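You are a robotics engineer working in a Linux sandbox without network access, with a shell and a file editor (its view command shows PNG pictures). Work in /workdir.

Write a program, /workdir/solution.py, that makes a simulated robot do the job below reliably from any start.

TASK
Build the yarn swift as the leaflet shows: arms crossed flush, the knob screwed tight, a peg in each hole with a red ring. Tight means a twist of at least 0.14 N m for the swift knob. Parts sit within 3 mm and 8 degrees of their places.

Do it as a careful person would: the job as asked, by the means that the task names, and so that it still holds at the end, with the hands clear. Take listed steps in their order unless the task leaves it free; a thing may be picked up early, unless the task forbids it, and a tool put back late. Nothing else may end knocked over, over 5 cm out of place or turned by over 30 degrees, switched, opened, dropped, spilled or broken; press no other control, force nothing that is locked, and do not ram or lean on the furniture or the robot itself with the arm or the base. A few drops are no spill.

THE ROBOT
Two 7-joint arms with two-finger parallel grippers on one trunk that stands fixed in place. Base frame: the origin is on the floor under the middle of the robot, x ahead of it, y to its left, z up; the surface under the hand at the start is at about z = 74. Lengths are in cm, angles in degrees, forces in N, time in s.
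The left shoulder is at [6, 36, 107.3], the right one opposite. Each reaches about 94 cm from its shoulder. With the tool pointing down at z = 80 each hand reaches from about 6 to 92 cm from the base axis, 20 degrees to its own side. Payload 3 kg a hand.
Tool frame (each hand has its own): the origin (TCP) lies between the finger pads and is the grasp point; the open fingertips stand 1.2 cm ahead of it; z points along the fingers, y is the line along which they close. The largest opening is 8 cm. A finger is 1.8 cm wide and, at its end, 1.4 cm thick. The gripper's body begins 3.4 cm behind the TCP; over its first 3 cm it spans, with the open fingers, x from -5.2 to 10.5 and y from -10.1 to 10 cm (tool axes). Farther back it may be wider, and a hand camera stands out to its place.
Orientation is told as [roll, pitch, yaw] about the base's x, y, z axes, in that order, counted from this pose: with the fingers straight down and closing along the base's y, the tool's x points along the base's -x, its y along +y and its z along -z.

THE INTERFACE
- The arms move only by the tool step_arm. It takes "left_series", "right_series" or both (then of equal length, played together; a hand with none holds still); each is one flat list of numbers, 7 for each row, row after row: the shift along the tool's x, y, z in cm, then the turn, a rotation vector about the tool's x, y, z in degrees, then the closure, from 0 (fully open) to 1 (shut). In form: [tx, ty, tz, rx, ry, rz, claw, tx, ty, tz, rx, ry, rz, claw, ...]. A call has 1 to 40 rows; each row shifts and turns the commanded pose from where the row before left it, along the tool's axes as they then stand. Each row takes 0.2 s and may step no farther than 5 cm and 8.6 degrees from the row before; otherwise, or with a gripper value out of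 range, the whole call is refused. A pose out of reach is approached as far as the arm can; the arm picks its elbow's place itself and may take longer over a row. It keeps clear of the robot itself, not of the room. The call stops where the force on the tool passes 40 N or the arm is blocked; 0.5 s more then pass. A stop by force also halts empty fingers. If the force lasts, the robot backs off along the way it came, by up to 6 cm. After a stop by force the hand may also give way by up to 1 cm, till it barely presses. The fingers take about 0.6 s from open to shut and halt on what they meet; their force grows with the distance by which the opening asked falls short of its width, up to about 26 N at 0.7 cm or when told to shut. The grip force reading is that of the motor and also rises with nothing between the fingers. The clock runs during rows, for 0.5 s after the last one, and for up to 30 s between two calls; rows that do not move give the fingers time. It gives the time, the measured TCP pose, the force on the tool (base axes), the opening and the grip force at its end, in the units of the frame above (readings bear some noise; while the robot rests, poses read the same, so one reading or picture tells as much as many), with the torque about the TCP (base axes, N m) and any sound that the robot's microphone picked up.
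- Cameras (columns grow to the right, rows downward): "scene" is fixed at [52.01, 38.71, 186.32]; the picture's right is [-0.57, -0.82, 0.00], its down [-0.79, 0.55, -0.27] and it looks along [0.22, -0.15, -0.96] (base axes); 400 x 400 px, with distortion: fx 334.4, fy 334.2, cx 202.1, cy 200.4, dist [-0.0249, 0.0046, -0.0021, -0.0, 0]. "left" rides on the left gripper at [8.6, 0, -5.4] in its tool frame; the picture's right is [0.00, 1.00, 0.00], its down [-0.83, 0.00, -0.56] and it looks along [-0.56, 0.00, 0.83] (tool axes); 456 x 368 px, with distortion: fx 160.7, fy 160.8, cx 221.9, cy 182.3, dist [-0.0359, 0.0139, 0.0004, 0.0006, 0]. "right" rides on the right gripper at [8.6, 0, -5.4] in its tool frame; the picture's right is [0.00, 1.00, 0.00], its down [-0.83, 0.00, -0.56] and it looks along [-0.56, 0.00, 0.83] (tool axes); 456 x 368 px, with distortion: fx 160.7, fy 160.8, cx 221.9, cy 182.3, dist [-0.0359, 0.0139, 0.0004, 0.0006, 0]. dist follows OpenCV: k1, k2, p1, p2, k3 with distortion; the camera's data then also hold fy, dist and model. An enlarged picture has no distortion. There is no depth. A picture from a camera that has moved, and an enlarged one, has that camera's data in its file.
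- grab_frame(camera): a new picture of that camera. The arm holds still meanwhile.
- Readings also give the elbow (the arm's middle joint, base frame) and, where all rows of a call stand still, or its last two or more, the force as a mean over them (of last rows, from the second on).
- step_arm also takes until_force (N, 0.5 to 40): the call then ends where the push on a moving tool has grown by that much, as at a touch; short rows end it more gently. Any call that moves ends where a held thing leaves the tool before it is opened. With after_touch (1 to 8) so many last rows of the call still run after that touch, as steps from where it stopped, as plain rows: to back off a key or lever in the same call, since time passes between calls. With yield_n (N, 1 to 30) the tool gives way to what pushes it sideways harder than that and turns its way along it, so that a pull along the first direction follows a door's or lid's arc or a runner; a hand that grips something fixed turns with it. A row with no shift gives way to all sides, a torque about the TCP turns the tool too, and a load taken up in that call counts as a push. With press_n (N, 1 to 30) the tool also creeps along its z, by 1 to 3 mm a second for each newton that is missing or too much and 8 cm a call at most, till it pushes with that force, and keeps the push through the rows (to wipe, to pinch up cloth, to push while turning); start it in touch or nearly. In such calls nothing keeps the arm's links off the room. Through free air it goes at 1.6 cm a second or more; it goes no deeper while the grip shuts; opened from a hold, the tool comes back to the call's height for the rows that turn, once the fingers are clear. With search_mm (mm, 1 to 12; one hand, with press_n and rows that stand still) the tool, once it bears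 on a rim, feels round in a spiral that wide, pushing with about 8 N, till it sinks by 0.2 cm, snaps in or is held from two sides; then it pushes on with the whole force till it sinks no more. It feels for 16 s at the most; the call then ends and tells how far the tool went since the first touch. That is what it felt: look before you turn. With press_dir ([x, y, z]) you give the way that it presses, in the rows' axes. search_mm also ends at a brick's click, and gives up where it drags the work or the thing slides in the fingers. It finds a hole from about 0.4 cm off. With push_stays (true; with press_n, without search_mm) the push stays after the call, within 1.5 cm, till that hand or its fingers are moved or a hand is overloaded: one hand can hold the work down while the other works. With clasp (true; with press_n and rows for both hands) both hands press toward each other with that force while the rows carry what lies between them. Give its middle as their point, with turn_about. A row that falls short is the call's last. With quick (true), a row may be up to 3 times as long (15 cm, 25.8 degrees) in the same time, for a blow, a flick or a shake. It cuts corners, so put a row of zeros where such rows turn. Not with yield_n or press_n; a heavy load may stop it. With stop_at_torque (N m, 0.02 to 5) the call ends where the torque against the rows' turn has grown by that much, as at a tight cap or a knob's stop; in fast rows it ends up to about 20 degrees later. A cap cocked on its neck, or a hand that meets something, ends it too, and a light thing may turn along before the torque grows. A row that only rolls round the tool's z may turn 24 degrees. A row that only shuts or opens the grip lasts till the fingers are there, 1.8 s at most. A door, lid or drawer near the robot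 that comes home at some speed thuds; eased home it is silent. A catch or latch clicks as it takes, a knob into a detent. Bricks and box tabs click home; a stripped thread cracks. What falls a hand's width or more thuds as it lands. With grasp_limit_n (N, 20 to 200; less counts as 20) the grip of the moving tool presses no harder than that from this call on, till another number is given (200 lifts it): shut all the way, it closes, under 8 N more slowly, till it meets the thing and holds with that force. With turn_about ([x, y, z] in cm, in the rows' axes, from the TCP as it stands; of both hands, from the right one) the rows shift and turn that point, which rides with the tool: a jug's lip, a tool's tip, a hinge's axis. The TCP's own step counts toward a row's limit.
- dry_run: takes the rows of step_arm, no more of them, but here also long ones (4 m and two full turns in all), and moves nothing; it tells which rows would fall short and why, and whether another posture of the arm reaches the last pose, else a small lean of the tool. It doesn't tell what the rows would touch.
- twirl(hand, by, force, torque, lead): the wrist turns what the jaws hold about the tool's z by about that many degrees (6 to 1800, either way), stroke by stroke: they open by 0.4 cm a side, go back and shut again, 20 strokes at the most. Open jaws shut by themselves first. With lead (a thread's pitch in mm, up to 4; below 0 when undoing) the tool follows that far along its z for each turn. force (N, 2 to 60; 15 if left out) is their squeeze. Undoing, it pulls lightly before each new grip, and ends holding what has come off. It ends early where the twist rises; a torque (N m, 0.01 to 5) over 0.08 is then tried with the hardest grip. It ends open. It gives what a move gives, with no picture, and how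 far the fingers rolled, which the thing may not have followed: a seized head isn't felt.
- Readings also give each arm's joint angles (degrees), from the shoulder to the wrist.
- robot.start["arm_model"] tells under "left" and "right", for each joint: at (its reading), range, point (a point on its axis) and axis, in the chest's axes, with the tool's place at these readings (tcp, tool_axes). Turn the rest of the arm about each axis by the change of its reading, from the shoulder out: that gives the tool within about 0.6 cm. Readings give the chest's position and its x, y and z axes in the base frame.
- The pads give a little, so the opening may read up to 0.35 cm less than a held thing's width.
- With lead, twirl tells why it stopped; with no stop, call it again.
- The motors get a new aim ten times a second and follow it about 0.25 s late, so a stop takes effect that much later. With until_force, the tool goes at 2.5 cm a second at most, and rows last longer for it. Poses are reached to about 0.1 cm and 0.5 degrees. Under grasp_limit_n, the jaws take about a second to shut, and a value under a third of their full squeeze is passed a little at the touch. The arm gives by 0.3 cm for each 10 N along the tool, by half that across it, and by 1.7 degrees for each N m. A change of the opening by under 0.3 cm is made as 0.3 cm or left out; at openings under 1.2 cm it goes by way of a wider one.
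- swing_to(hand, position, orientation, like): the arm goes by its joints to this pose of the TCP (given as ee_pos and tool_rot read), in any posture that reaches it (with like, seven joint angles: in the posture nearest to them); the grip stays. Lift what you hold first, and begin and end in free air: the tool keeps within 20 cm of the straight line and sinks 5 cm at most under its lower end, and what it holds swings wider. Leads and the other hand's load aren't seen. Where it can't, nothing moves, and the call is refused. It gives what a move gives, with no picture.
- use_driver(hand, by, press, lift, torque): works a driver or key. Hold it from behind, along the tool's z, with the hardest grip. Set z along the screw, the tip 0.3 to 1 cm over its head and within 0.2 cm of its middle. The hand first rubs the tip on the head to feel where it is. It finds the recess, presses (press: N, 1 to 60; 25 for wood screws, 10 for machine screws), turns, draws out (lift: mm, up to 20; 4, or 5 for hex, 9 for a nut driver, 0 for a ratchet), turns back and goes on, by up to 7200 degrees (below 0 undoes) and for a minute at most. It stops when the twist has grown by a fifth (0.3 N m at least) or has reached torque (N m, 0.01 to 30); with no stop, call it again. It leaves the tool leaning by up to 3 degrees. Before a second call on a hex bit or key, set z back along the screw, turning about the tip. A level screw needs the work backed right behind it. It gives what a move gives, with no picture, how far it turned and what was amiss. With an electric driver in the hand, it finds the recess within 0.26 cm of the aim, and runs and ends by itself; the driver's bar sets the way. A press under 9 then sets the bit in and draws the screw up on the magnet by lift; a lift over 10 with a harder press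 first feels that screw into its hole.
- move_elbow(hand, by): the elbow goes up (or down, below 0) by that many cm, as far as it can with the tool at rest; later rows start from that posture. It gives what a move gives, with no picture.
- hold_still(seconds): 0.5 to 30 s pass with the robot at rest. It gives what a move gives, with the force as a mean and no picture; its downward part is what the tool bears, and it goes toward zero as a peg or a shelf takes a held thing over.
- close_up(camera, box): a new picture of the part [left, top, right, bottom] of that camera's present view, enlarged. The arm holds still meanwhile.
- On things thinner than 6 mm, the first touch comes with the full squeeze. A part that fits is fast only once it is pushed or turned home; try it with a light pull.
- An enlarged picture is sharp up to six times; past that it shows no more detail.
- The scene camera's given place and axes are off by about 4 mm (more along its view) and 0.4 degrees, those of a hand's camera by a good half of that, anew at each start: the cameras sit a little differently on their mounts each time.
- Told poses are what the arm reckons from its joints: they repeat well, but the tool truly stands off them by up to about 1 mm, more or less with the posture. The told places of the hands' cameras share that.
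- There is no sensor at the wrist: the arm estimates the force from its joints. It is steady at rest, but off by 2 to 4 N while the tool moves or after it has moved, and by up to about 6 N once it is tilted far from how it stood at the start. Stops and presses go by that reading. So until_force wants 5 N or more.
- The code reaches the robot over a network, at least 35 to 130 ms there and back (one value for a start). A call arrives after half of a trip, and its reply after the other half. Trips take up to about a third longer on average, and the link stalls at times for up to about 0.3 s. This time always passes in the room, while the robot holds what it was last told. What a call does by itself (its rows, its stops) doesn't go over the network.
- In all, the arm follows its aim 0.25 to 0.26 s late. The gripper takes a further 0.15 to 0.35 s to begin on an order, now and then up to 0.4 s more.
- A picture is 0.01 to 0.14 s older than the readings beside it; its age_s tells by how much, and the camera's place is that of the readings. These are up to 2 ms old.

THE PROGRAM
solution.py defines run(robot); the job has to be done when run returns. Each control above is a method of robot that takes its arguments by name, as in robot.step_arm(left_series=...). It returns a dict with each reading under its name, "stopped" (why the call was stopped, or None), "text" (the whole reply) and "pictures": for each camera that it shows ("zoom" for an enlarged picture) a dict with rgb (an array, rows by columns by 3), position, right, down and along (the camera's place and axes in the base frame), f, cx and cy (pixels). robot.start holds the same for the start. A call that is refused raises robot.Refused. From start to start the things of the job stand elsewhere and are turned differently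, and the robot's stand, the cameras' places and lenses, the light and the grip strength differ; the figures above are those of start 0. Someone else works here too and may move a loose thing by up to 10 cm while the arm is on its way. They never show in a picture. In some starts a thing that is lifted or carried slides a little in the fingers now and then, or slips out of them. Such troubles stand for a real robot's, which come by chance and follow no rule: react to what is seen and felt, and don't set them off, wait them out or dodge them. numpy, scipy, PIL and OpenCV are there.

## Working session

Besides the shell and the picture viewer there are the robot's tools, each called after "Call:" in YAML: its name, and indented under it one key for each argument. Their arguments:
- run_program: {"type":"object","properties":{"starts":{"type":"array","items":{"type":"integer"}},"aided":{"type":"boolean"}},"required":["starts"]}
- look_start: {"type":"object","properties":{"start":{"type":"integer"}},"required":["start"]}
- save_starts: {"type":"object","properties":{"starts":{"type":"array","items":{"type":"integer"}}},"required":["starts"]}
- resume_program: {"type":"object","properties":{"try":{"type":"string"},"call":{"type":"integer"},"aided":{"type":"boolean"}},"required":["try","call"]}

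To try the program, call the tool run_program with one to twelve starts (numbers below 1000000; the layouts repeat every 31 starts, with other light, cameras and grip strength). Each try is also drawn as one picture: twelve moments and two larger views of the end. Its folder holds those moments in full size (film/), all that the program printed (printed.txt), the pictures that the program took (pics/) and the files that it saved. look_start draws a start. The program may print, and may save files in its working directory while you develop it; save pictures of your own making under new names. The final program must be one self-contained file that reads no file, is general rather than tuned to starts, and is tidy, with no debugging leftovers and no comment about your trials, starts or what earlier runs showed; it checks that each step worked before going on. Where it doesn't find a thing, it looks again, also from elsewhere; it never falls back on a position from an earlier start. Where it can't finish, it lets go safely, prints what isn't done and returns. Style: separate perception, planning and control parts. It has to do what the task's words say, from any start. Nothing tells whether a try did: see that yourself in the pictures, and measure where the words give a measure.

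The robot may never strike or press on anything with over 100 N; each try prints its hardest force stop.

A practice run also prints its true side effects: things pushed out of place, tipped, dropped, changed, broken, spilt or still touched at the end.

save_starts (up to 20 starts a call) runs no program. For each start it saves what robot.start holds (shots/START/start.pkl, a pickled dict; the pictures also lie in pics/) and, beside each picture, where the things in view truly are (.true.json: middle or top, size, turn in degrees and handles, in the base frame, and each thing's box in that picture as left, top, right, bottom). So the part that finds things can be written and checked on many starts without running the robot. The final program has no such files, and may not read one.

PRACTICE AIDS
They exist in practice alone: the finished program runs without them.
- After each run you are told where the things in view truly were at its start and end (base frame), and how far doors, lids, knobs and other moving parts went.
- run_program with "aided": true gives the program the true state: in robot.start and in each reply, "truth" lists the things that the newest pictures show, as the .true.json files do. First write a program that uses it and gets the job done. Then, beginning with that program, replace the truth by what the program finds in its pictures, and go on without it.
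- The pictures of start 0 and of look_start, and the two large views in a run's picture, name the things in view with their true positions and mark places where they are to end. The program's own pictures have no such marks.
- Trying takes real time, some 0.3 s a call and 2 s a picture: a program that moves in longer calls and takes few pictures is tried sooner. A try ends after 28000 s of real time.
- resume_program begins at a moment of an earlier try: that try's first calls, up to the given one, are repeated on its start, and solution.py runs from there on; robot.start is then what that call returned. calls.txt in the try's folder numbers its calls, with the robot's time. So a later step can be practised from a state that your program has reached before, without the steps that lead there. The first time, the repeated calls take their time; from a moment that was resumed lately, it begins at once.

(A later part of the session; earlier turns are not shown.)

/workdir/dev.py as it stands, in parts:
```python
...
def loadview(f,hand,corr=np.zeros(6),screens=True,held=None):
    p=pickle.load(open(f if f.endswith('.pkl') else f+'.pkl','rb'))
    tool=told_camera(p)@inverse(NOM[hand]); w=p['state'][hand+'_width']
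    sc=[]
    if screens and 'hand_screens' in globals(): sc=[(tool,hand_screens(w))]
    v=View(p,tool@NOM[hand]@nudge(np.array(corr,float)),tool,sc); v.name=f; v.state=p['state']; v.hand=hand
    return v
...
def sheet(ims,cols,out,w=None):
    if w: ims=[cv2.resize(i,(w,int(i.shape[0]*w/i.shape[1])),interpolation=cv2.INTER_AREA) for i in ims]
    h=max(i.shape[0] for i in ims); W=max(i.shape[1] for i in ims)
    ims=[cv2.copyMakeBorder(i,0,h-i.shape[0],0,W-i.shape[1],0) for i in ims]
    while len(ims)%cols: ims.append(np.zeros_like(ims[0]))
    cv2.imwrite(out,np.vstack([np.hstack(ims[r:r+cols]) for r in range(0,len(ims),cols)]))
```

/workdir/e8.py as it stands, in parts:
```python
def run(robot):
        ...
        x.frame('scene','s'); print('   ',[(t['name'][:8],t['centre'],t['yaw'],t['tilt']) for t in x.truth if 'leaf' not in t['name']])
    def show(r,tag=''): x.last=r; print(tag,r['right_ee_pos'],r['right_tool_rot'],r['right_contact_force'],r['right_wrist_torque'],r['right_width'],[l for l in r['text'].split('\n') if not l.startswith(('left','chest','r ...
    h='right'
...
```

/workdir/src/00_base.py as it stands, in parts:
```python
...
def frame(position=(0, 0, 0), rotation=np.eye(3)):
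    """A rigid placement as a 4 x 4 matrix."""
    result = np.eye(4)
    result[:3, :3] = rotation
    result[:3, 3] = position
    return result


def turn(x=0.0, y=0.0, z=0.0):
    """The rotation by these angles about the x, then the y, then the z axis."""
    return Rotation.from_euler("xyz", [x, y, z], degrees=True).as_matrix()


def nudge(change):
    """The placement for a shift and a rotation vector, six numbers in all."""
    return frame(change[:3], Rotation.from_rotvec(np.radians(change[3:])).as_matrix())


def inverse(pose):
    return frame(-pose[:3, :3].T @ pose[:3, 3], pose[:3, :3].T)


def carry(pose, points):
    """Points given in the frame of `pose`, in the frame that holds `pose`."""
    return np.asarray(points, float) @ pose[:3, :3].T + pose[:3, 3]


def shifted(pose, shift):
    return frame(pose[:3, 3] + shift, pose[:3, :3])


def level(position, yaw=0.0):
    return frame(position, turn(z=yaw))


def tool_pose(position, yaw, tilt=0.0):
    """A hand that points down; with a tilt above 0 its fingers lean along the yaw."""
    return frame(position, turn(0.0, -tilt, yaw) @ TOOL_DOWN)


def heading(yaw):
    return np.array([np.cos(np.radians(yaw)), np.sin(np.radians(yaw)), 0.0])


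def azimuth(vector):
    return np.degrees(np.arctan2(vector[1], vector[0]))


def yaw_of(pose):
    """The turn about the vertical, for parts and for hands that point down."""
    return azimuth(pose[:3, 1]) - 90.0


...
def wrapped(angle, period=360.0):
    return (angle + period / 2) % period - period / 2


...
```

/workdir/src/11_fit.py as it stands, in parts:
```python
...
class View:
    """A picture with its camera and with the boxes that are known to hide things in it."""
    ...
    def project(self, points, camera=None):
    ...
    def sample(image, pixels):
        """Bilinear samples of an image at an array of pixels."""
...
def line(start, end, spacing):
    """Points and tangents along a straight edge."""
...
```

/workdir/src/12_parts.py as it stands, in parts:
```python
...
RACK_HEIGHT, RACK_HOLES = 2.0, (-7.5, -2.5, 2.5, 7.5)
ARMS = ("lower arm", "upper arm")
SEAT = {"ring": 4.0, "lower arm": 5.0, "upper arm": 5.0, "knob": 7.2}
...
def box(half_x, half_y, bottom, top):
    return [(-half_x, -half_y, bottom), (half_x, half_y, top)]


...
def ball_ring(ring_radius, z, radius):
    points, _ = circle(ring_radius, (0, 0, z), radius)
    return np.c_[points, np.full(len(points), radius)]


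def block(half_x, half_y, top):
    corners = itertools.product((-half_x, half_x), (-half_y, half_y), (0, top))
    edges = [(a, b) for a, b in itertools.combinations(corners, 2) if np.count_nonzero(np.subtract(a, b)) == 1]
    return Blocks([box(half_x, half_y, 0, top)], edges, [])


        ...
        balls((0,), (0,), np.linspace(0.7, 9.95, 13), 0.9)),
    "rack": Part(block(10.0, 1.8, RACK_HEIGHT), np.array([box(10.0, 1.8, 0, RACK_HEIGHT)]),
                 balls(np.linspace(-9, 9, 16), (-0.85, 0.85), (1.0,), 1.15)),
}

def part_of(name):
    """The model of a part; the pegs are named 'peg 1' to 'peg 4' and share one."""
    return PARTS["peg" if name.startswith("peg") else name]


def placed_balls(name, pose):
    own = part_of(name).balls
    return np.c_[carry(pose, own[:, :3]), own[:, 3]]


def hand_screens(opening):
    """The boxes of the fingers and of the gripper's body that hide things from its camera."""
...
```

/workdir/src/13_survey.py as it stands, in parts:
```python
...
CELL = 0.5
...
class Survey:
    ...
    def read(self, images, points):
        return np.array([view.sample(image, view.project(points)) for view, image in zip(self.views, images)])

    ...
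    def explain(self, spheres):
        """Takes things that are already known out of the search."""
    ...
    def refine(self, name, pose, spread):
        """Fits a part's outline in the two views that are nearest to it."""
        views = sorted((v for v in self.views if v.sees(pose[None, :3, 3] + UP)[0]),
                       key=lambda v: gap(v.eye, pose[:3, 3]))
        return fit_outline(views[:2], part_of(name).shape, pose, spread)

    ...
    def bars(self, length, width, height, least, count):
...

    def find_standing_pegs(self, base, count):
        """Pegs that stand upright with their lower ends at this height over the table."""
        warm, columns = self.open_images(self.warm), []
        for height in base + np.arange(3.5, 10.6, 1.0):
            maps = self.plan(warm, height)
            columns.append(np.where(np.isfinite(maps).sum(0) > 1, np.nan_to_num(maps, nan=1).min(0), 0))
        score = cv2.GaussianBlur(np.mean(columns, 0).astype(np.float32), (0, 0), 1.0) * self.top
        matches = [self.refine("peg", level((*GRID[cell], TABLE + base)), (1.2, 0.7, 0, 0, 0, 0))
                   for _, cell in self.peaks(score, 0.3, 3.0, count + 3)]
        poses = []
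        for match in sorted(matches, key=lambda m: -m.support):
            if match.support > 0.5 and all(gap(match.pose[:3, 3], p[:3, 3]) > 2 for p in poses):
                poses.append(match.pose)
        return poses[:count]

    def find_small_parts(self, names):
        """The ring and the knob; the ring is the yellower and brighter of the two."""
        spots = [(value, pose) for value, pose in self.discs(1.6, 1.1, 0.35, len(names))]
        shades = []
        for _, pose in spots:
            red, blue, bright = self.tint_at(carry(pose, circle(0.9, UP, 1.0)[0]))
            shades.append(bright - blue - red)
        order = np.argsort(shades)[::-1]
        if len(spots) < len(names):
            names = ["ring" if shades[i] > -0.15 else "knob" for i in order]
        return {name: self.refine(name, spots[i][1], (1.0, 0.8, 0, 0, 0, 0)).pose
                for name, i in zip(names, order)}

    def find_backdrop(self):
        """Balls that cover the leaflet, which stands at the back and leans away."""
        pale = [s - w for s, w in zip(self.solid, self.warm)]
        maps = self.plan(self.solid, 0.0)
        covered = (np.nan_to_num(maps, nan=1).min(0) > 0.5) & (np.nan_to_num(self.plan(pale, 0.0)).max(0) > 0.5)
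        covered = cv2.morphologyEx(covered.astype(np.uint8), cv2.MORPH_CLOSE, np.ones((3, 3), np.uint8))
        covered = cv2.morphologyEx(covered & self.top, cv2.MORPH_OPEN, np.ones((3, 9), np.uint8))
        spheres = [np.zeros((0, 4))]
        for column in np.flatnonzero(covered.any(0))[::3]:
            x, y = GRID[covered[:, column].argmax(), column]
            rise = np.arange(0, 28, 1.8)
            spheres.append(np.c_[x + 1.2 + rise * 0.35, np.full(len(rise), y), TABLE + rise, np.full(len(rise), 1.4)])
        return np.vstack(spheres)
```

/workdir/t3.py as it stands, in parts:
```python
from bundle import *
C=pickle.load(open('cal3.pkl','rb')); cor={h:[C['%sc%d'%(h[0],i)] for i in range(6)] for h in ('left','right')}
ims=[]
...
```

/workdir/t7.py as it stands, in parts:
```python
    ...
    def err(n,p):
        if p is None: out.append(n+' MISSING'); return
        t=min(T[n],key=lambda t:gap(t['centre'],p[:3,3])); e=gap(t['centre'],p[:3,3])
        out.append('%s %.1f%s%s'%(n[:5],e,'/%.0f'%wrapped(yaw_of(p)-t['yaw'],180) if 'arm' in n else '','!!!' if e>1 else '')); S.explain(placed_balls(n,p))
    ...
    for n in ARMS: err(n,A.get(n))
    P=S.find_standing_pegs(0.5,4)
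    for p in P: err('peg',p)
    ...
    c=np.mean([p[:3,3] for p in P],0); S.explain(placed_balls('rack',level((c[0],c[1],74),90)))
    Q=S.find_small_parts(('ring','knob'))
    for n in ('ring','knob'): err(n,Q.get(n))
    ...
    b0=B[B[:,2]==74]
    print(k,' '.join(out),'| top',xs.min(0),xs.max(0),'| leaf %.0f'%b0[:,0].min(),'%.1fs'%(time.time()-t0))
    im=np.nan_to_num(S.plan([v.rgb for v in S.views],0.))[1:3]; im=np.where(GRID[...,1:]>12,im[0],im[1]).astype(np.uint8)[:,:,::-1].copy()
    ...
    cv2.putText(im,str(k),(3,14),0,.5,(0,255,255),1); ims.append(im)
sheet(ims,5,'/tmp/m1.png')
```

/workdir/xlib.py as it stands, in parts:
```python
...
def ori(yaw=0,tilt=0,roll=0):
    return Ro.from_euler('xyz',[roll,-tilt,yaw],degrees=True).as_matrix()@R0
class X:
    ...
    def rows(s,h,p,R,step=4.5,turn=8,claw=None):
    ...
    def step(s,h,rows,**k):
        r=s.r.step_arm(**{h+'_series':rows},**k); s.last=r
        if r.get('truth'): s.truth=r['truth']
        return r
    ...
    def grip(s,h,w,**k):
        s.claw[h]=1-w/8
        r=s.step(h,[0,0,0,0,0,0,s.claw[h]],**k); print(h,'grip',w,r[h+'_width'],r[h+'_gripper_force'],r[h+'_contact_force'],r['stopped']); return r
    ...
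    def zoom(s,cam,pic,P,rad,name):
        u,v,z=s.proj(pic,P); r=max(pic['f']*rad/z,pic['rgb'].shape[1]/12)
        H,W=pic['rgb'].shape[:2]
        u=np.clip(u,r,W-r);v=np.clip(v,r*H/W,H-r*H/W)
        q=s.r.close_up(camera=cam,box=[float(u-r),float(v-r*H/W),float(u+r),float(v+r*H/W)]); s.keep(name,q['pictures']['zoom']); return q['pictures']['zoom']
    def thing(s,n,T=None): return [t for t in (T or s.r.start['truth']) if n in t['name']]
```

```bash
cd /workdir && python - <<'EOF'
s=open('src/12_parts.py').read()
s=s.replace("block(10.0, 1.8, RACK_HEIGHT), np.array([box(10.0, 1.8, 0","block(10.0, 2.21, RACK_HEIGHT), np.array([box(10.0, 2.21, 0").replace("(-0.85, 0.85), (1.0,), 1.15)),\n}","(-1.25, 0.0, 1.25), (1.0,), 1.15)),\n}")
open('src/12_parts.py','w').write(s)
s=open('src/13_survey.py').read()
old=s[s.index("    def find_standing_pegs"):s.index("    def find_small_parts")]
s=s.replace(old,'''    def find_rack(self):
        for pose in self.bars(20.0, 4.4, 1.3, 0.4, 1):
            pose = self.refine("rack", pose, (1.5, 1.2, 0, 0, 0, 6)).pose
            return self.refine("rack", pose, (0.5, 0.5, 0, 0, 0, 2)).pose
        return None

    def peg_stands(self, pose):
        """Whether a peg stands at this place."""
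        shaft = carry(pose, [(0, 0, z) for z in np.arange(4.0, 10.5, 0.5)])
        wide = [cv2.dilate(np.nan_to_num(w), np.ones((3, 3), np.uint8)) + 0 * w for w in self.warm]
        values = self.read(wide, shaft)
        return np.isfinite(values).any() and np.nanmean(values) > 0.7

''')
old=s[s.index("        covered = cv2.morphologyEx(covered & self.top"):s.index("        spheres = [np.zeros")]
s=s.replace(old,'''        contours, _ = cv2.findContours(covered & self.top, cv2.RETR_EXTERNAL, cv2.CHAIN_APPROX_SIMPLE)
        covered[:] = 0
        for contour in contours:
            if cv2.contourArea(contour) * CELL ** 2 > 40:
                cv2.fillConvexPoly(covered, cv2.convexHull(contour), 1)
''')
s=s.replace('''        spheres = [np.zeros((0, 4))]
''','''        spheres = [np.zeros((0, 4))]
''')
open('src/13_survey.py','w').write(s)
s=open('t7.py').read()
old=s[s.index("    P=S.find_standing"):s.index("    Q=S.find_small")]
s=s.replace(old,'''    R=S.find_rack(); P=[R@frame((x,0,.5)) for x in RACK_HOLES]; P=[p for p in P if S.peg_stands(p)]
    for p in P: err('peg',p)
    if len(P)<4: out.append('PEGS!!!')
    S.explain(placed_balls('rack',R))
''').replace("b0[:,0].min()","b0[:,0].min(initial=200)")
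open('t7.py','w').write(s)
EOF
python t7.py | cut -c1-170
```

```text
0 foot 0.3 lower 0.2/0 upper 0.3/0 peg 0.3 peg 0.3 peg 0.3 peg 0.3 ring 0.2 knob 0.2 | top [ 57.  -49.5] [111.5  90. ] | leaf 98 1.9s
1 foot 0.2 lower 0.4/0 upper 0.5/-0 peg 0.4 peg 0.4 peg 0.4 peg 0.4 ring 0.5 knob 0.3 | top [ 52.5 -65.5] [111.5  74. ] | leaf 91 1.9s
2 foot 0.1 lower 0.1/0 upper 0.1/0 peg 0.3 peg 0.3 peg 0.3 peg 0.2 ring 0.2 knob 0.1 | top [ 52.  -64.5] [111.5  75. ] | leaf 86 1.8s
3 foot 0.1 lower 0.3/-1 upper 0.3/-0 peg 0.3 peg 0.3 peg 0.3 peg 0.3 ring 0.2 knob 0.2 | top [ 57. -55.] [111.5  84.5] | leaf 93 1.7s
4 foot 0.1 lower 0.3/-0 upper 0.3/0 peg 0.1 peg 0.1 peg 0.1 peg 0.1 ring 0.3 knob 0.3 | top [ 52.5 -49.5] [111.5  89. ] | leaf 89 1.8s
5 foot 0.2 lower 0.2/0 upper 0.1/-0 peg 0.2 peg 0.2 peg 0.2 peg 0.2 ring 0.2 knob 0.2 | top [ 52.5 -64.5] [111.5  74.5] | leaf 94 1.7s
6 foot 0.4 lower 0.6/0 upper 0.6/-0 peg 0.1 peg 0.2 peg 0.2 peg 0.2 ring 0.2 knob 0.1 | top [ 57. -55.] [111.5  86.5] | leaf 96 1.7s
7 foot 0.2 lower 0.4/0 upper 0.3/0 peg 0.2 peg 0.1 peg 0.1 peg 0.1 ring 0.2 knob 0.1 | top [ 52. -65.] [111.5  74.5] | leaf 100 1.7s
8 foot 0.2 lower 0.3/-0 upper 0.3/-0 peg 0.3 peg 0.3 peg 0.3 peg 0.3 ring 0.3 knob 0.6 | top [ 52.5 -64.5] [111.5  74. ] | leaf 97 1.8s
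9 foot 0.1 lower 0.1/-0 upper 0.0/0 peg 0.4 peg 0.4 peg 0.4 peg 0.4 ring 0.1 knob 0.3 | top [ 52.  -54.5] [111.5  84.5] | leaf 99 1.8s
10 foot 0.1 lower 0.3/-0 upper 0.3/0 peg 0.2 peg 0.2 peg 0.1 peg 0.1 ring 0.1 knob 0.4 | top [ 52.5 -64.5] [111.5  74.5] | leaf 94 1.7s
11 foot 0.2 lower 0.2/-0 upper 0.3/-0 peg 0.3 peg 0.3 peg 0.3 peg 0.3 ring 0.2 knob 0.2 | top [ 52. -55.] [111.5  84. ] | leaf 97 1.8s
12 foot 0.6 lower 0.6/-1 upper 0.5/0 peg 0.6 peg 0.6 peg 0.6 peg 0.6 ring 0.5 knob 0.4 | top [ 57. -65.] [111.5  74.5] | leaf 106 1.7s
13 foot 0.2 lower 0.5/-0 upper 0.4/0 peg 0.2 peg 0.2 peg 0.2 peg 0.2 ring 0.1 knob 0.6 | top [ 52.5 -54.5] [111.5  84. ] | leaf 102 1.7s
14 foot 0.2 lower 0.4/-0 upper 0.4/-0 peg 0.2 peg 0.2 peg 0.2 peg 0.3 ring 0.3 knob 0.1 | top [ 57. -60.] [111.5  79. ] | leaf 105 1.6s
15 foot 0.5 lower 0.6/0 upper 0.7/-0 peg 0.5 peg 0.5 peg 0.5 peg 0.5 ring 0.4 knob 0.6 | top [ 52. -45.] [111.5  94. ] | leaf 99 1.7s
16 foot 0.6 lower 0.5/-2 upper 0.4/0 peg 0.6 peg 0.7 peg 0.7 peg 0.7 ring 0.3 knob 0.7 | top [ 52.  -59.5] [111.5  79. ] | leaf 102 1.7s
17 foot 0.2 lower 0.4/-0 upper 0.4/-0 peg 0.3 peg 0.3 peg 0.2 peg 0.2 ring 0.3 knob 0.1 | top [ 52.  -59.5] [111.5  79. ] | leaf 95 1.8s
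18 foot 0.4 lower 0.4/0 upper 0.6/0 peg 0.2 peg 0.2 peg 0.2 peg 0.2 ring 0.4 knob 0.4 | top [ 52.  -44.5] [111.5  94.5] | leaf 94 1.7s
19 foot 0.2 lower 0.2/-0 upper 0.4/-0 peg 0.4 peg 0.4 peg 0.4 peg 0.3 ring 0.2 knob 0.2 | top [ 52. -55.] [111.5  84. ] | leaf 99 1.7s
20 foot 0.0 lower 0.2/-0 upper 0.2/0 peg 0.0 peg 0.0 peg 0.1 peg 0.1 ring 0.1 knob 0.1 | top [ 52.  -65.5] [111.5  75. ] | leaf 96 1.6s
21 foot 0.1 lower 0.5/0 upper 0.5/0 peg 0.1 peg 0.1 peg 0.1 peg 0.1 ring 0.0 knob 0.1 | top [ 52.  -54.5] [111.5  84.5] | leaf 92 1.7s
22 foot 0.2 lower 0.3/-0 upper 0.4/0 peg 0.2 peg 0.2 peg 0.2 peg 0.2 ring 0.2 knob 0.2 | top [ 52. -55.] [111.5  84.5] | leaf 98 1.8s
23 foot 0.2 lower 0.2/-1 upper 0.2/0 peg 0.2 peg 0.2 peg 0.2 peg 0.2 ring 0.3 knob 0.2 | top [ 57.  -54.5] [111.5  85.5] | leaf 105 1.8s
24 foot 0.0 lower 0.0/1 upper 0.3/-0 peg 0.2 peg 0.2 peg 0.2 peg 0.2 ring 0.2 knob 0.2 | top [ 57. -55.] [111.5  84.5] | leaf 104 1.8s
25 foot 0.2 lower 0.2/-1 upper 0.4/-0 peg 0.5 peg 0.5 peg 0.4 peg 0.4 ring 0.4 knob 0.3 | top [ 52. -45.] [111.5  94. ] | leaf 101 1.9s
26 foot 0.1 lower 0.4/-0 upper 0.4/-0 peg 0.2 peg 0.2 peg 0.2 peg 0.2 ring 0.2 knob 0.2 | top [ 52.5 -55. ] [111.5  84.5] | leaf 102 1.8s
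27 foot 0.2 lower 0.1/1 upper 0.2/-0 peg 0.4 peg 0.5 peg 0.5 peg 0.5 ring 0.3 knob 0.1 | top [ 52.  -49.5] [111.5  89.5] | leaf 97 1.8s
28 foot 0.3 lower 0.7/-0 upper 0.9/-0 peg 0.4 peg 0.4 peg 0.4 peg 0.4 ring 0.6 knob 0.3 | top [ 52.5 -50. ] [111.5  88.5] | leaf 100 1.8s
29 foot 0.2 lower 0.2/-1 upper 0.2/-1 peg 0.3 peg 0.3 peg 0.3 peg 0.3 ring 0.2 knob 0.4 | top [ 52.5 -44.5] [111.5  94.5] | leaf 97 1.8s
30 foot 0.4 lower 0.6/-0 upper 0.5/-0 peg 0.3 peg 0.2 peg 0.2 peg 0.2 ring 0.4 knob 0.4 | top [ 52. -65.] [111.5  74.5] | leaf 95 1.7s
```

```bash
cd /workdir; python -c "
import pickle,numpy as np
for k in (0,5,9,17,22):
    s=pickle.load(open('shots/%d/start.pkl'%k,'rb')); print(s['chest position'],s['chest axes'],s['left_ee_pos'],s['right_ee_pos'])
print(s['arm_model']['left'])
"; cat > e12.py <<'EOF'
def run(robot):
    x=X(robot); n=[0]
    def go(h,p,R,**k):
        r=x.rows(h,p,R,**k)
        x.step(h,r+[0,0,0,0,0,0,x.claw[h]]*1); x.last=robot.hold_still(seconds=0.5)
    go('right',[62,-12,100],ori(0))
    go('left',[62,14,100],ori(-90,0)); go('left',[62,12,99],ori(-90,45))
    x.grip('right',5)
    for yaw in (0,90,-85):
        go('right',[62,-12,100],ori(0));go('right',[62,-12,100],ori(yaw))
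        p=x.frame('left','h%d'%yaw); x.zoom('left',p,[62,-12,109],15,'z%d'%yaw)
EOF
cat xlib.py e12.py > solution.py
```

```text
[-0.01, -0.01, 107.3] [[1.0, -0.0004, 0.0], [0.0004, 1.0, 0.0], [0.0, 0.0, 1.0]] [58.07, 32.66, 105.57] [63.38, -20.8, 104.26]
[0.0, -0.01, 107.32] [[1.0, -0.0004, 0.0], [0.0004, 1.0, 0.0], [0.0, 0.0, 1.0]] [56.01, 17.72, 104.51] [44.82, -27.02, 107.64]
[0.02, -0.0, 107.29] [[1.0, -0.0004, 0.0], [0.0004, 1.0, 0.0], [0.0, 0.0, 1.0]] [57.98, 32.63, 109.07] [58.29, -20.56, 105.49]
[0.0, -0.01, 107.3] [[1.0, -0.0004, 0.0], [0.0004, 1.0, 0.0], [0.0, 0.0, 1.0]] [49.68, 18.8, 98.67] [46.51, -25.57, 100.46]
[0.01, 0.01, 107.31] [[1.0, -0.0004, 0.0], [0.0004, 1.0, 0.0], [0.0, 0.0, 1.0]] [54.7, 28.17, 100.8] [51.42, -24.69, 103.09]
{'at': [5.62, -4.76, 3.47, 134.11, 0.37, 50.69, 8.77], 'range': [[-164.0, 164.0], [-99.0, 99.0], [-164.0, 164.0], [6.0, 174.0], [-164.0, 164.0], [-33.0, 179.0], [-209.0, 119.0]], 'point': [[6.0, 36.0, 0.0], [6.0, 36.0, 0.0], [3.39, 36.26, 31.49], [11.51, 34.96, 32.17], [46.01, 29.53, 14.2], [46.01, 29.53, 14.2], [54.69, 28.18, 3.49]], 'axis': [[0.0, 0.0, -1.0], [0.0979, 0.9952, 0.0], [0.0826, -0.0081, -0.9966], [0.1578, 0.9875, 0.005], [-0.764, 0.1189, 0.6342], [0.1538, 0.9881, 0.0], [0.0009, -0.0002, 1.0]], 'slides': [False, False, False, False, False, False, False], 'tcp': [54.68, 28.18, -6.51], 'tool_axes': [[-1.0, 0.0014, 0.0009], [0.0014, 1.0, 0.0002], [-0.0009, 0.0002, -1.0]]}
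```

Call:
run_program:
  starts: [3]
  aided: true

```text
start 3: the program ran to its end; ended at 30 s after 25 calls; force stops 0; side effects: none; picture: runs/017_start3/film.png
truly, at the start (base frame, cm): swift foot middle [76.6, 20.9, 78.2], turned 26.0 degrees; bearing ring middle [72.4, -4.3, 74.5], turned -37.0 degrees; lower swift arm middle [77.1, 38.8, 75.0], turned -4.0 degrees; upper swift arm middle [81.2, 59.4, 75.0], turned -141.0 degrees; skein peg middle [81.0, -11.0, 79.9], turned -90.0 degrees; skein peg middle [81.0, -16.0, 79.9], turned -90.0 degrees; skein peg middle [81.0, -21.0, 79.9], turned -90.0 degrees; skein peg middle [81.0, -26.0, 79.9], turned -90.0 degrees; swift knob middle [71.0, -15.8, 75.3], turned 123.0 degrees
truly, at the end (base frame, cm): swift foot middle [76.6, 20.9, 78.2], turned 26.0 degrees; bearing ring middle [72.4, -4.3, 74.5], turned -37.0 degrees; lower swift arm middle [77.1, 38.8, 75.0], turned -4.0 degrees; upper swift arm middle [81.2, 59.4, 75.0], turned -141.0 degrees; skein peg middle [81.0, -11.0, 79.9], turned -90.0 degrees; skein peg middle [81.0, -16.0, 79.9], turned -90.0 degrees; skein peg middle [81.0, -21.0, 79.9], turned -90.0 degrees; skein peg middle [81.0, -26.0, 79.9], turned -90.0 degrees; swift knob middle [71.0, -15.8, 75.3], turned 123.0 degrees; leaflet middle [102.4, 11.1, 87.3], turned -87.0 degrees
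right grip 5 4.99 0.1 [-0.3, -1.8, 0.2] None
```

```bash
cd /workdir; cat > t9.py <<'EOF'
from dev import *
C=pickle.load(open('cal3.pkl','rb')); cor=[C['lc%d'%i] for i in range(6)]
ims=[]
for n in ('z0','z90','z-85'):
    v=loadview('runs/017_start3/'+n,'left',cor); s=v.state
    T=frame(s['right_ee_pos'],turn(*s['right_tool_rot'])@TOOL_DOWN)
    # orthographic re-projection on planes through the tool
    planes={'z0':[('y',0)],'z90':[('x',3.2),('x',9)],'z-85':[('x',-4.5)]}[n]
    for ax,o in planes:
        a,z=np.meshgrid(np.arange(-13,13,.05),np.arange(-26,3,.05))
        P=np.dstack([a,a*0+o,z]) if ax=='y' else np.dstack([a*0+o,a,z])
        im=v.sample(v.rgb,v.project(carry(T,P))).astype(np.uint8)[:,:,::-1].copy()
        for k in range(-12,13,2): cv2.line(im,(int((k+13)*20),0),(int((k+13)*20),600),(0,200,0) if k else (0,0,255),1); cv2.putText(im,str(k),(int((k+13)*20),12),0,.35,(255,0,0))
        for k in range(-26,3,2): cv2.line(im,(0,int((k+26)*20)),(600,int((k+26)*20)),(0,200,0) if k else (0,0,255),1); cv2.putText(im,str(k),(0,int((k+26)*20)),0,.35,(255,0,0))
        cv2.putText(im,'%s %s=%s'%(n,ax,o),(200,570),0,.5,(255,0,0)); ims.append(im)
sheet(ims,4,'/tmp/m1.png',470)
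EOF
python t9.py
```

```text
(no output)
```

View /tmp/m1.png

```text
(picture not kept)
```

```bash
cd /workdir && cat > src/20_plan.py <<'EOF'


# =============================================================================
# Planning: what is where, what the hands reach, and how they get there
# =============================================================================

SHOULDERS = {"left": np.array([6.0, 36.0, 107.3]), "right": np.array([6.0, -36.0, 107.3])}
WRIST_MIDDLE = {"left": -45.0, "right": 45.0}
WRIST_SPAN = 148.0
SWEEP = float(np.hypot(ARM_LENGTH / 2, ARM_WIDTH / 2))
LOOK_HEIGHT = 6.0

# width: across the part where it is held; tips: height of the fingertips over its underside.
Hold = namedtuple("Hold", "width openings tips tilts offsets")
HOLDS = {
    "foot": Hold(0.8, (3.5,), 4.9, range(-30, 31, 5), (0,)),
    "ring": Hold(3.0, (5.0, 4.0), 0.18, range(-32, 33, 4), (0,)),
    "lower arm": Hold(3.4, (5.6, 4.4), 0.22, range(-28, 17, 4), (0, -2, 2)),
    "upper arm": Hold(3.4, (5.6, 4.4), 1.1, range(-28, 17, 4), (0, -2, 2)),
    "knob": Hold(3.4, (5.4, 4.4), 0.75, range(-32, 33, 4), (0,)),
    "peg": Hold(1.3, (3.4, 2.6), 7.0, range(-20, 21, 4), (0,)),
}

Grasp = namedtuple("Grasp", "hand pose grip opening cost")


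def hold_of(name):
    return HOLDS["peg" if name.startswith("peg") else name]


def grip_on(name, tilt=0.0, offset=0.0):
    """Where the tool stands in the frame of a part that it holds."""
    lean = np.radians(abs(tilt))
    return tool_pose((offset, 0, hold_of(name).tips + 1.2 * np.cos(lean) + 0.7 * np.sin(lean)), 0, tilt)


def hand_boxes(opening):
    """The hand as boxes in its own frame: body, fittings, camera, wrist and fingers."""
    half = opening / 2
    boxes = [box(2.2, 10.2, -10.5, -3.5), box(3.2, 3.2, -11.0, -8.0), [(-5.3, -1.6, -8.3), (-2.2, 1.6, -4.0)],
             [(7.7, -1.4, -8.2), (10.6, 1.4, -4.7)], [(2.2, -0.7, -10.0), (8.0, 0.7, -6.5)],
             box(4.6, 10.0, -16.0, -10.5), box(5.5, 5.5, -26.0, -16.0)]
    for near, far, wide, back, front in ((0.0, 1.45, 0.85, -0.9, 1.2), (0.6, 2.0, 1.05, -2.0, -0.9),
                                         (0.7, 2.7, 1.1, -3.5, -2.0)):
        boxes.append([(-wide, half + near, back), (wide, half + far, front)])
        boxes.append([(-wide, -half - far, back), (wide, -half - near, front)])
    return np.array(boxes)


def clearance(poses, boxes, spheres):
    """The least distance between the boxes, at any of the poses, and the spheres."""
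    least = 10.0
    low, high = boxes[:, 0].min(0), boxes[:, 1].max(0)
    for pose in poses:
        local = (spheres[:, :3] - pose[:3, 3]) @ pose[:3, :3]
        near = ((local > low - 5) & (local < high + 5)).all(-1)
        if near.any():
            outside = np.maximum(np.maximum(boxes[:, 0] - local[near, None], local[near, None] - boxes[:, 1]), 0)
            least = min(least, (np.linalg.norm(outside, axis=-1).min(-1) - spheres[near, 3]).min())
    return least


def lowest(pose, boxes):
    """The height over the table of the lowest corner of the boxes."""
    return pose[2, 3] + (boxes * pose[2, :3]).min(1).sum(-1).min() - TABLE


def spare_reach(hand, tool):
    """How much farther the arm could stretch when the tool stands at this pose."""
    offset, axis = tool[:3, 3] - SHOULDERS[hand], tool[:3, 2]
    outward = offset - (offset @ axis) * axis
    return 71.9 - np.linalg.norm(offset - 20.7 * axis - 8.8 * outward / np.linalg.norm(outward))


def bearing(hand, position):
    return azimuth(np.asarray(position)[:2] - SHOULDERS[hand][:2])


def wrist_turn(hand, tool):
    """The tool's yaw, counted from the middle of what the wrist allows there."""
    return wrapped(yaw_of(tool) - bearing(hand, tool[:3, 3]) - WRIST_MIDDLE[hand])


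def wrist_yaw(hand, position, turned):
    return bearing(hand, position) + WRIST_MIDDLE[hand] + turned


def nearest_hand(position):
    return min(HANDS, key=lambda hand: gap(position, SHOULDERS[hand]))


def within_reach(hand, position, limit):
    """The position, drawn toward the shoulder till it is no farther away than the limit."""
    excess = max(gap(position, SHOULDERS[hand]) - limit, 0.0)
    return np.asarray(position, float) - excess * heading(bearing(hand, position))


def glide_path(hand, start, goal, step, swing):
    """Poses along a straight line, eased at both ends, turning the way that the wrist allows."""
    yaws = [wrist_yaw(hand, p[:3, 3], wrist_turn(hand, p)) for p in (start, goal)]
    leans = [turn(z=-yaw) @ p[:3, :3] for yaw, p in zip(yaws, (start, goal))]
    bend = Rotation.from_matrix(leans[0].T @ leans[1]).as_rotvec()
    shift = goal[:3, 3] - start[:3, 3]
    need = max(np.linalg.norm(shift) / step, (abs(yaws[1] - yaws[0]) + np.degrees(np.linalg.norm(bend))) / swing)
    count = int(np.ceil(need + 2)) if need > 0.5 else 1
    speeds = np.minimum(np.minimum(np.arange(1, count + 1), np.arange(count, 0, -1)), 3)
    return [frame(start[:3, 3] + share * shift,
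                  turn(z=yaws[0] + share * (yaws[1] - yaws[0])) @ leans[0]
                  @ Rotation.from_rotvec(share * bend).as_matrix())
            for share in np.cumsum(speeds) / speeds.sum()]


def orbit(tool, centre, angle):
    """The tool's pose after a turn about the vertical through `centre`."""
    return level(centre, angle) @ frame(-np.asarray(centre)) @ tool


class World:
    """Where the things are, as last seen."""

    def __init__(self):
        self.poses = {}
        self.mounted = []
        self.holes = {}
        self.backdrop = np.zeros((0, 4))
        self.inset = np.zeros(GRID.shape[:2])

    def spheres(self, without=()):
        return np.vstack([self.backdrop] + [placed_balls(name, pose) for name, pose in self.poses.items()
                                            if name not in without])

    def screens(self, without=()):
        return [(pose, part_of(name).boxes) for name, pose in self.poses.items() if name not in without]

    def edge_distance(self, position):
        """How far inside the table's edge a position lies."""
        cell = np.round((np.asarray(position)[:2] - GRID[0, 0]) / CELL).astype(int)
        return self.inset[tuple(np.clip(cell, 0, np.array(self.inset.shape) - 1))]

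    @property
    def axis(self):
        return self.poses["foot"][:3, 3]


class Planner:
    """Chooses sites, grasps and routes that keep clear of everything in the world."""

    def __init__(self, world):
        self.world = world

    # ---- single poses ----

    def strain(self, hand, tool, opening, spheres):
        """What it costs to go straight down to this pose; infinite if it can't be done."""
        stages = [shifted(tool, rise * UP) for rise in (0, 1.5, 3, LOOK_HEIGHT)]
        spare = min(spare_reach(hand, stages[0]), spare_reach(hand, stages[-1]))
        boxes = hand_boxes(opening)
        if spare < 0.5 or abs(wrist_turn(hand, tool)) > WRIST_SPAN or lowest(tool, boxes[:7]) < 0.7:
            return np.inf
        room = clearance(stages, boxes, spheres)
        return np.inf if room < 0.25 else 3 * max(1.2 - room, 0) + 1.5 * max(2.0 - spare, 0)

    def grasps(self, name, pose, hands=HANDS, upright=False):
        """All ways to grip a part, before reach and room are looked at, the plainest first."""
        hold, options = hold_of(name), []
        for hand in hands:
            toward = bearing(hand, pose[:3, 3])
            if name in ARMS:
                yaws = [yaw_of(pose), yaw_of(pose) + 180]
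            else:
                yaws = toward + np.arange(-180, 180, 7.5)
            for yaw, tilt, offset in itertools.product(yaws, (0,) if upright else hold.tilts, hold.offsets):
                cost = abs(wrapped(yaw - toward)) / 90 + abs(tilt) / 8 + abs(offset)
                options.append((cost + gap(pose[:3, 3], SHOULDERS[hand]) / 40, hand, yaw, tilt, offset))
        return sorted(options)

    def pick(self, name, then=lambda hand, grip: 0.0, hands=HANDS, upright=False, pose=None, extra=None):
        """The best grasp on a part, counting what `then` says it costs to go on with it."""
        pose = self.world.poses[name] if pose is None else pose
        spheres = self.world.spheres([name]) if extra is None else np.vstack([self.world.spheres([name]), extra])
        best, onward = None, {}
        for cost, hand, yaw, tilt, offset in self.grasps(name, pose, hands, upright):
            key = (hand, tilt, offset)
            if best and cost + min(onward.values()) > best.cost:
                break
            if onward.get(key) == np.inf:
                continue
            turned, grip = level(pose[:3, 3], yaw), grip_on(name, tilt, offset)
            for narrower, opening in enumerate(hold_of(name).openings):
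                total = cost + 0.7 * narrower + self.strain(hand, turned @ grip, opening, spheres)
                if total < np.inf:
                    if key not in onward:
                        onward[key] = then(hand, grip)
                    if total + onward[key] < (best.cost if best else np.inf):
                        best = Grasp(hand, turned, grip, opening, total + onward[key])
        return best

    def place(self, name, hand, grip, position, yaws=None, liked=None):
        """The best pose for a held part at a position, as (cost, pose)."""
        toward = bearing(hand, position)
        yaws = toward + np.arange(-180, 180, 15) if yaws is None else yaws
        liked = toward if liked is None else liked
        on_swift = position[2] > TABLE + 3
        spheres = self.world.spheres((name, "foot") + ARMS if on_swift else (name,))
        best = (np.inf, None)
        for yaw in sorted(yaws, key=lambda y: abs(wrapped(y - liked))):
            cost, pose = abs(wrapped(yaw - liked)) / 90, level(position, yaw)
            if cost > best[0]:
                break
            cost += self.strain(hand, pose @ grip, hold_of(name).openings[-1], spheres)
            if cost < best[0]:
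                best = (cost, pose)
        return best

    def seat(self, name, hand, grip):
        """The best pose for a held part in its seat on the spindle, as (cost, pose)."""
        position = self.world.axis + SEAT[name] * UP
        if name == "upper arm":
            return self.place(name, hand, grip, position, yaw_of(self.world.poses["lower arm"]) + np.array([90, 270]))
        if name == "lower arm":
            upper = self.world.poses.get("upper arm", self.world.poses["foot"])[:3, 3] - position
            yaws = bearing(hand, position) + np.array([-135, -60, -45, -30, 30, 45, 60, 135])
            clear = [y for y in yaws if np.linalg.norm(upper[:2]) > 32 or abs(wrapped(y - azimuth(upper), 180)) > 50]
            return self.place(name, hand, grip, position, clear)
        if name == "knob":
            return self.place(name, hand, grip, position, liked=wrist_yaw(hand, position, 120))
        return self.place(name, hand, grip, position)

    def pick_for_seat(self, name, hands=HANDS, pose=None, extra=None):
        return self.pick(name, lambda hand, grip: self.seat(name, hand, grip)[0], hands, name == "knob", pose, extra)

    # ---- the building site, and spots to set things aside ----

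    def site_cost(self, position):
        """How well a position suits the foot; infinite where the swift can't be built."""
        world = self.world
        lying = [name for name in world.poses if name not in world.mounted and name != "foot"]
        spheres = world.spheres(world.mounted + ["foot"])
        distances = np.hypot(*(spheres[:, :2] - position[:2]).T) - spheres[:, 3]
        tall = (spheres[:, 2] + spheres[:, 3] > TABLE + 4) & (spheres[:, 2] - spheres[:, 3] < TABLE + 8)
        room = distances[tall].min(initial=50) - SWEEP
        if room < 0.7 or world.edge_distance(position) < 7.5:
            return np.inf
        cost = 0.6 * max(3 - room, 0) + 0.5 * max(9.5 - world.edge_distance(position), 0)
        for name in lying:
            spot = world.poses[name][:3, 3]
            hand, own = nearest_hand(spot), placed_balls(name, world.poses[name])
            reach = gap(position, SHOULDERS[hand])
            beside = (np.hypot(*(own[:, :2] - position[:2]).T) - own[:, 3]).min() - 8.0
            if name in ARMS:
                if reach > 77.5 or beside < 0.7 or gap(spot, position) < 12.5:
                    return np.inf
                cost += 0.15 * max(reach - 72, 0) + 0.3 * max(2.5 - beside, 0)
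            elif name == "rack":
                if reach > 86 or beside < 1:
                    return np.inf
                cost += 0.15 * max(reach - 69, 0)
            elif name in SEAT:
                cost += 3.0 * (beside < 2) + 1.5 * (reach > 77.5 or name == "knob" and gap(spot, position) < 23)
        return cost

    def site(self):
        """The best position for the foot; it stays where it is if that is nearly as good."""
        here = self.world.axis
        options = [(self.site_cost(here) - 2.5, here)]
        for x, y in itertools.product(np.arange(56, 86, 1.0), np.arange(-16, 44, 1.0)):
            position = np.array([x, y, TABLE])
            options.append((self.site_cost(position) + 0.02 * gap(position, here), position))
        cost, position = min(options, key=lambda option: option[0])
        return position if cost < np.inf else None

    def sweep_spheres(self, site):
        """The space that the cross may take when it stands at a site."""
        own = np.vstack([ball_ring(radius, 6.0, 1.2) for radius in np.arange(2.0, 17, 1.8)])
        return own + np.r_[site, 0]

    def spots(self, name, site):
        """Free positions on the table from which a small part can be mounted, the nearest first."""
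        world, here = self.world, self.world.poses[name][:3, 3]
        spheres, sweep = world.spheres([name]), self.sweep_spheres(site)
        builders = [hand for hand in HANDS if gap(site, SHOULDERS[hand]) < 78]
        positions = [np.array([x, y, TABLE]) for x in np.arange(56, 84, 2.5) for y in np.arange(-45, 70, 2.5)]
        for position in sorted(positions, key=lambda p: gap(p, here)):
            hands = [hand for hand in builders if gap(position, SHOULDERS[hand]) < 76]
            room = (np.hypot(*(spheres[:, :2] - position[:2]).T) - spheres[:, 3]).min()
            if hands and room > 6.5 and world.edge_distance(position) > 5 and gap(position, site) > 22:
                grasp = self.pick(name, hands=hands, upright=True, pose=level(position), extra=sweep)
                if grasp and grasp.cost < 4.5:
                    yield position

    # ---- routes ----

    def route(self, hand, start, goal, opening, load=None):
        """Poses to glide through: straight up, across as low as is clear, and straight down."""
        name, held = load or (None, None)
        spheres, boxes = self.world.spheres([name]), hand_boxes(opening)

        def clear(a, b, margin):
            path = [a] + glide_path(hand, a, b, 2.0, 6.0)
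            if min(spare_reach(hand, p) for p in path) < 0.2 or clearance(path, boxes, spheres) < margin:
                return False
            loads = [p @ held for p in path] if name else []
            return not name or (clearance(loads, part_of(name).boxes, spheres) > margin
                                and min(lowest(p, part_of(name).boxes) for p in loads) > 0.8)

        floor = max(start[2, 3], goal[2, 3])
        for margin, height in itertools.product((1.3, 0.5), floor + np.arange(0, 24, 2.0)):
            a, b = (shifted(p, (height - p[2, 3]) * UP) for p in (start, goal))
            inner = [frame(within_reach(hand, p[:3, 3], 62), p[:3, :3]) for p in (a, b)]
            for via in ([], inner[:1], inner[1:], inner):
                poses = [a] + via + [b]
                if all(clear(p, q, margin) for p, q in zip(poses, poses[1:])):
                    return poses + [goal]
        return None
EOF
cat > src/30_control.py <<'EOF'


# =============================================================================
# Control: one hand with its arm and its camera
# =============================================================================

class Setback(Exception):
    """Something didn't go as planned; the job looks again and goes on from there."""


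def camera_pose(picture):
    axes = np.stack([picture["right"], picture["down"], picture["along"]], -1)
    return frame(picture["position"], Rotation.from_matrix(axes).as_matrix())


class Hand:
    """Moves one arm, works its fingers and takes pictures with its camera."""

    def __init__(self, robot, name):
        self.robot, self.name = robot, name
        self.reading = robot.start
        self.closure = 0.0
        self.load, self.held = None, None
        self.told_mount = inverse(self.pose) @ camera_pose(robot.start["pictures"][name])
        self.mount = self.told_mount
        self.calibrated = False

    def read(self, key):
        return self.reading[f"{self.name}_{key}"]

    @property
    def pose(self):
        return frame(self.read("ee_pos"), turn(*self.read("tool_rot")) @ TOOL_DOWN)

    @property
    def width(self):
        return self.read("width")

    # ---- moving ----

    def send(self, steps, **options):
        """Plays rows of six numbers with the present closure, and tells why they stopped."""
        series = [float(value) for step in steps for value in (*step, self.closure)]
        self.reading = self.robot.step_arm(**{f"{self.name}_series": series}, **options)
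        if self.load and self.width < hold_of(self.load).width - 0.6:
            lost, self.load = self.load, None
            raise Setback(f"the {lost} slipped out of the fingers")
        return self.reading["stopped"]

    def follow(self, poses, **options):
        steps = []
        for before, after in zip([self.pose] + poses, poses):
            change = inverse(before) @ after
            steps.append(np.r_[change[:3, 3], Rotation.from_matrix(change[:3, :3]).as_rotvec(degrees=True)])
        for first in range(0, len(steps), 40):
            stopped = self.send(steps[first:first + 40], **options)
            if stopped:
                return stopped
        return None

    def glide(self, goal):
        """Goes straight to a pose through free air."""
        step, swing = (3.0, 6.5) if self.load else (4.6, 8.2)
        stopped = self.follow(glide_path(self.name, self.pose, goal, step, swing))
        if stopped or np.linalg.norm(self.pose[:3, 3] - goal[:3, 3]) > 1.5:
            raise Setback(f"the {self.name} hand didn't get to its place ({stopped})")

    def is_at(self, goal, distance, angle):
        error = inverse(self.pose) @ goal
        return (np.linalg.norm(error[:3, 3]) < distance
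                and np.degrees(Rotation.from_matrix(error[:3, :3]).magnitude()) < angle)

    def settle(self, goal, tip=(0, 0, 0)):
        """Goes to a pose and takes out what error is left, judged at the point `tip` of the tool."""
        self.glide(goal)
        for _ in range(4):
            if np.linalg.norm(carry(self.pose, tip) - carry(goal, tip)) < 0.04 and self.is_at(goal, 0.2, 0.5):
                break
            self.glide(goal)

    def probe(self, goal, force=7.0, step=0.4):
        """Goes slowly toward a pose; True if it met something on the way."""
        return bool(self.follow(glide_path(self.name, self.pose, goal, step, 3.0), until_force=force))

    def rise(self, height):
        self.glide(shifted(self.pose, height * UP))

    def rest(self):
        self.reading = self.robot.hold_still(seconds=0.5)

    def open(self, opening):
        self.load, self.closure = None, 1 - opening / 8
        self.send([np.zeros(6)])

    def close(self):
        self.closure = 1.0
        self.send([np.zeros(6)])

    # ---- looking ----

    def view(self, picture, screens):
        tool = camera_pose(picture) @ inverse(self.told_mount)
        return View(picture, tool @ self.mount, tool, [(tool, hand_screens(self.width))] + screens)

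    def look(self, screens=()):
        self.rest()
        return self.view(self.robot.grab_frame(camera=self.name)["pictures"][self.name], list(screens))

    def look_closer(self, wide, points):
        """An enlarged picture of the part of the wide view that holds these points."""
        pixels = np.clip(wide.project(points), 0, wide.size)
        low, high = pixels.min(0), pixels.max(0)
        half = wide.size * np.clip(((high - low + 10) / wide.size).max(), 1 / 6, 1) / 2
        middle = np.clip((low + high) / 2, half, wide.size - half)
        reply = self.robot.close_up(camera=self.name, box=[float(v) for v in (*(middle - half), *(middle + half))])
        return self.view(reply["pictures"]["zoom"], wide.screens[1:])
EOF
cat >> src/11_fit.py <<'EOF'


def fit_mount(matches, mount, pose):
    """The camera's place on the hand that agrees best with several views of one still thing."""
    sightings = []
    for edges in (e for match in matches for e in match.edges):
        nearest = np.argmax(edges.weights * (np.abs(edges.offsets) < 1.5), axis=1)[:, None]
        offset, weight = (np.take_along_axis(a, nearest, 1)[:, 0] for a in (edges.offsets, edges.weights))
        good = (np.abs(offset) < 1.5) & (weight > 0.4)
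        sightings.append((edges.view, edges.points[good], edges.normals[good],
                          edges.pixels[good] + offset[good, None] * edges.normals[good]))

    def placed(values):
        return mount @ nudge(values[:6]), pose @ nudge(np.r_[values[6:8], 0, 0, 0, values[8]])

    def misses(values):
        new_mount, new_pose = placed(values)
        rows = [((view.project(carry(new_pose, points), view.tool @ new_mount) - pixels) * normals).sum(-1)
                for view, points, normals, pixels in sightings]
        return np.concatenate(rows + [values * [2, 2, 2, 4, 4, 4, 0, 0, 0.1]])

    result = least_squares(misses, np.zeros(9), loss="soft_l1", f_scale=0.7)
    return placed(result.x) + (float(np.median(np.abs(result.fun))),)
EOF
```

```text
(no output)
```

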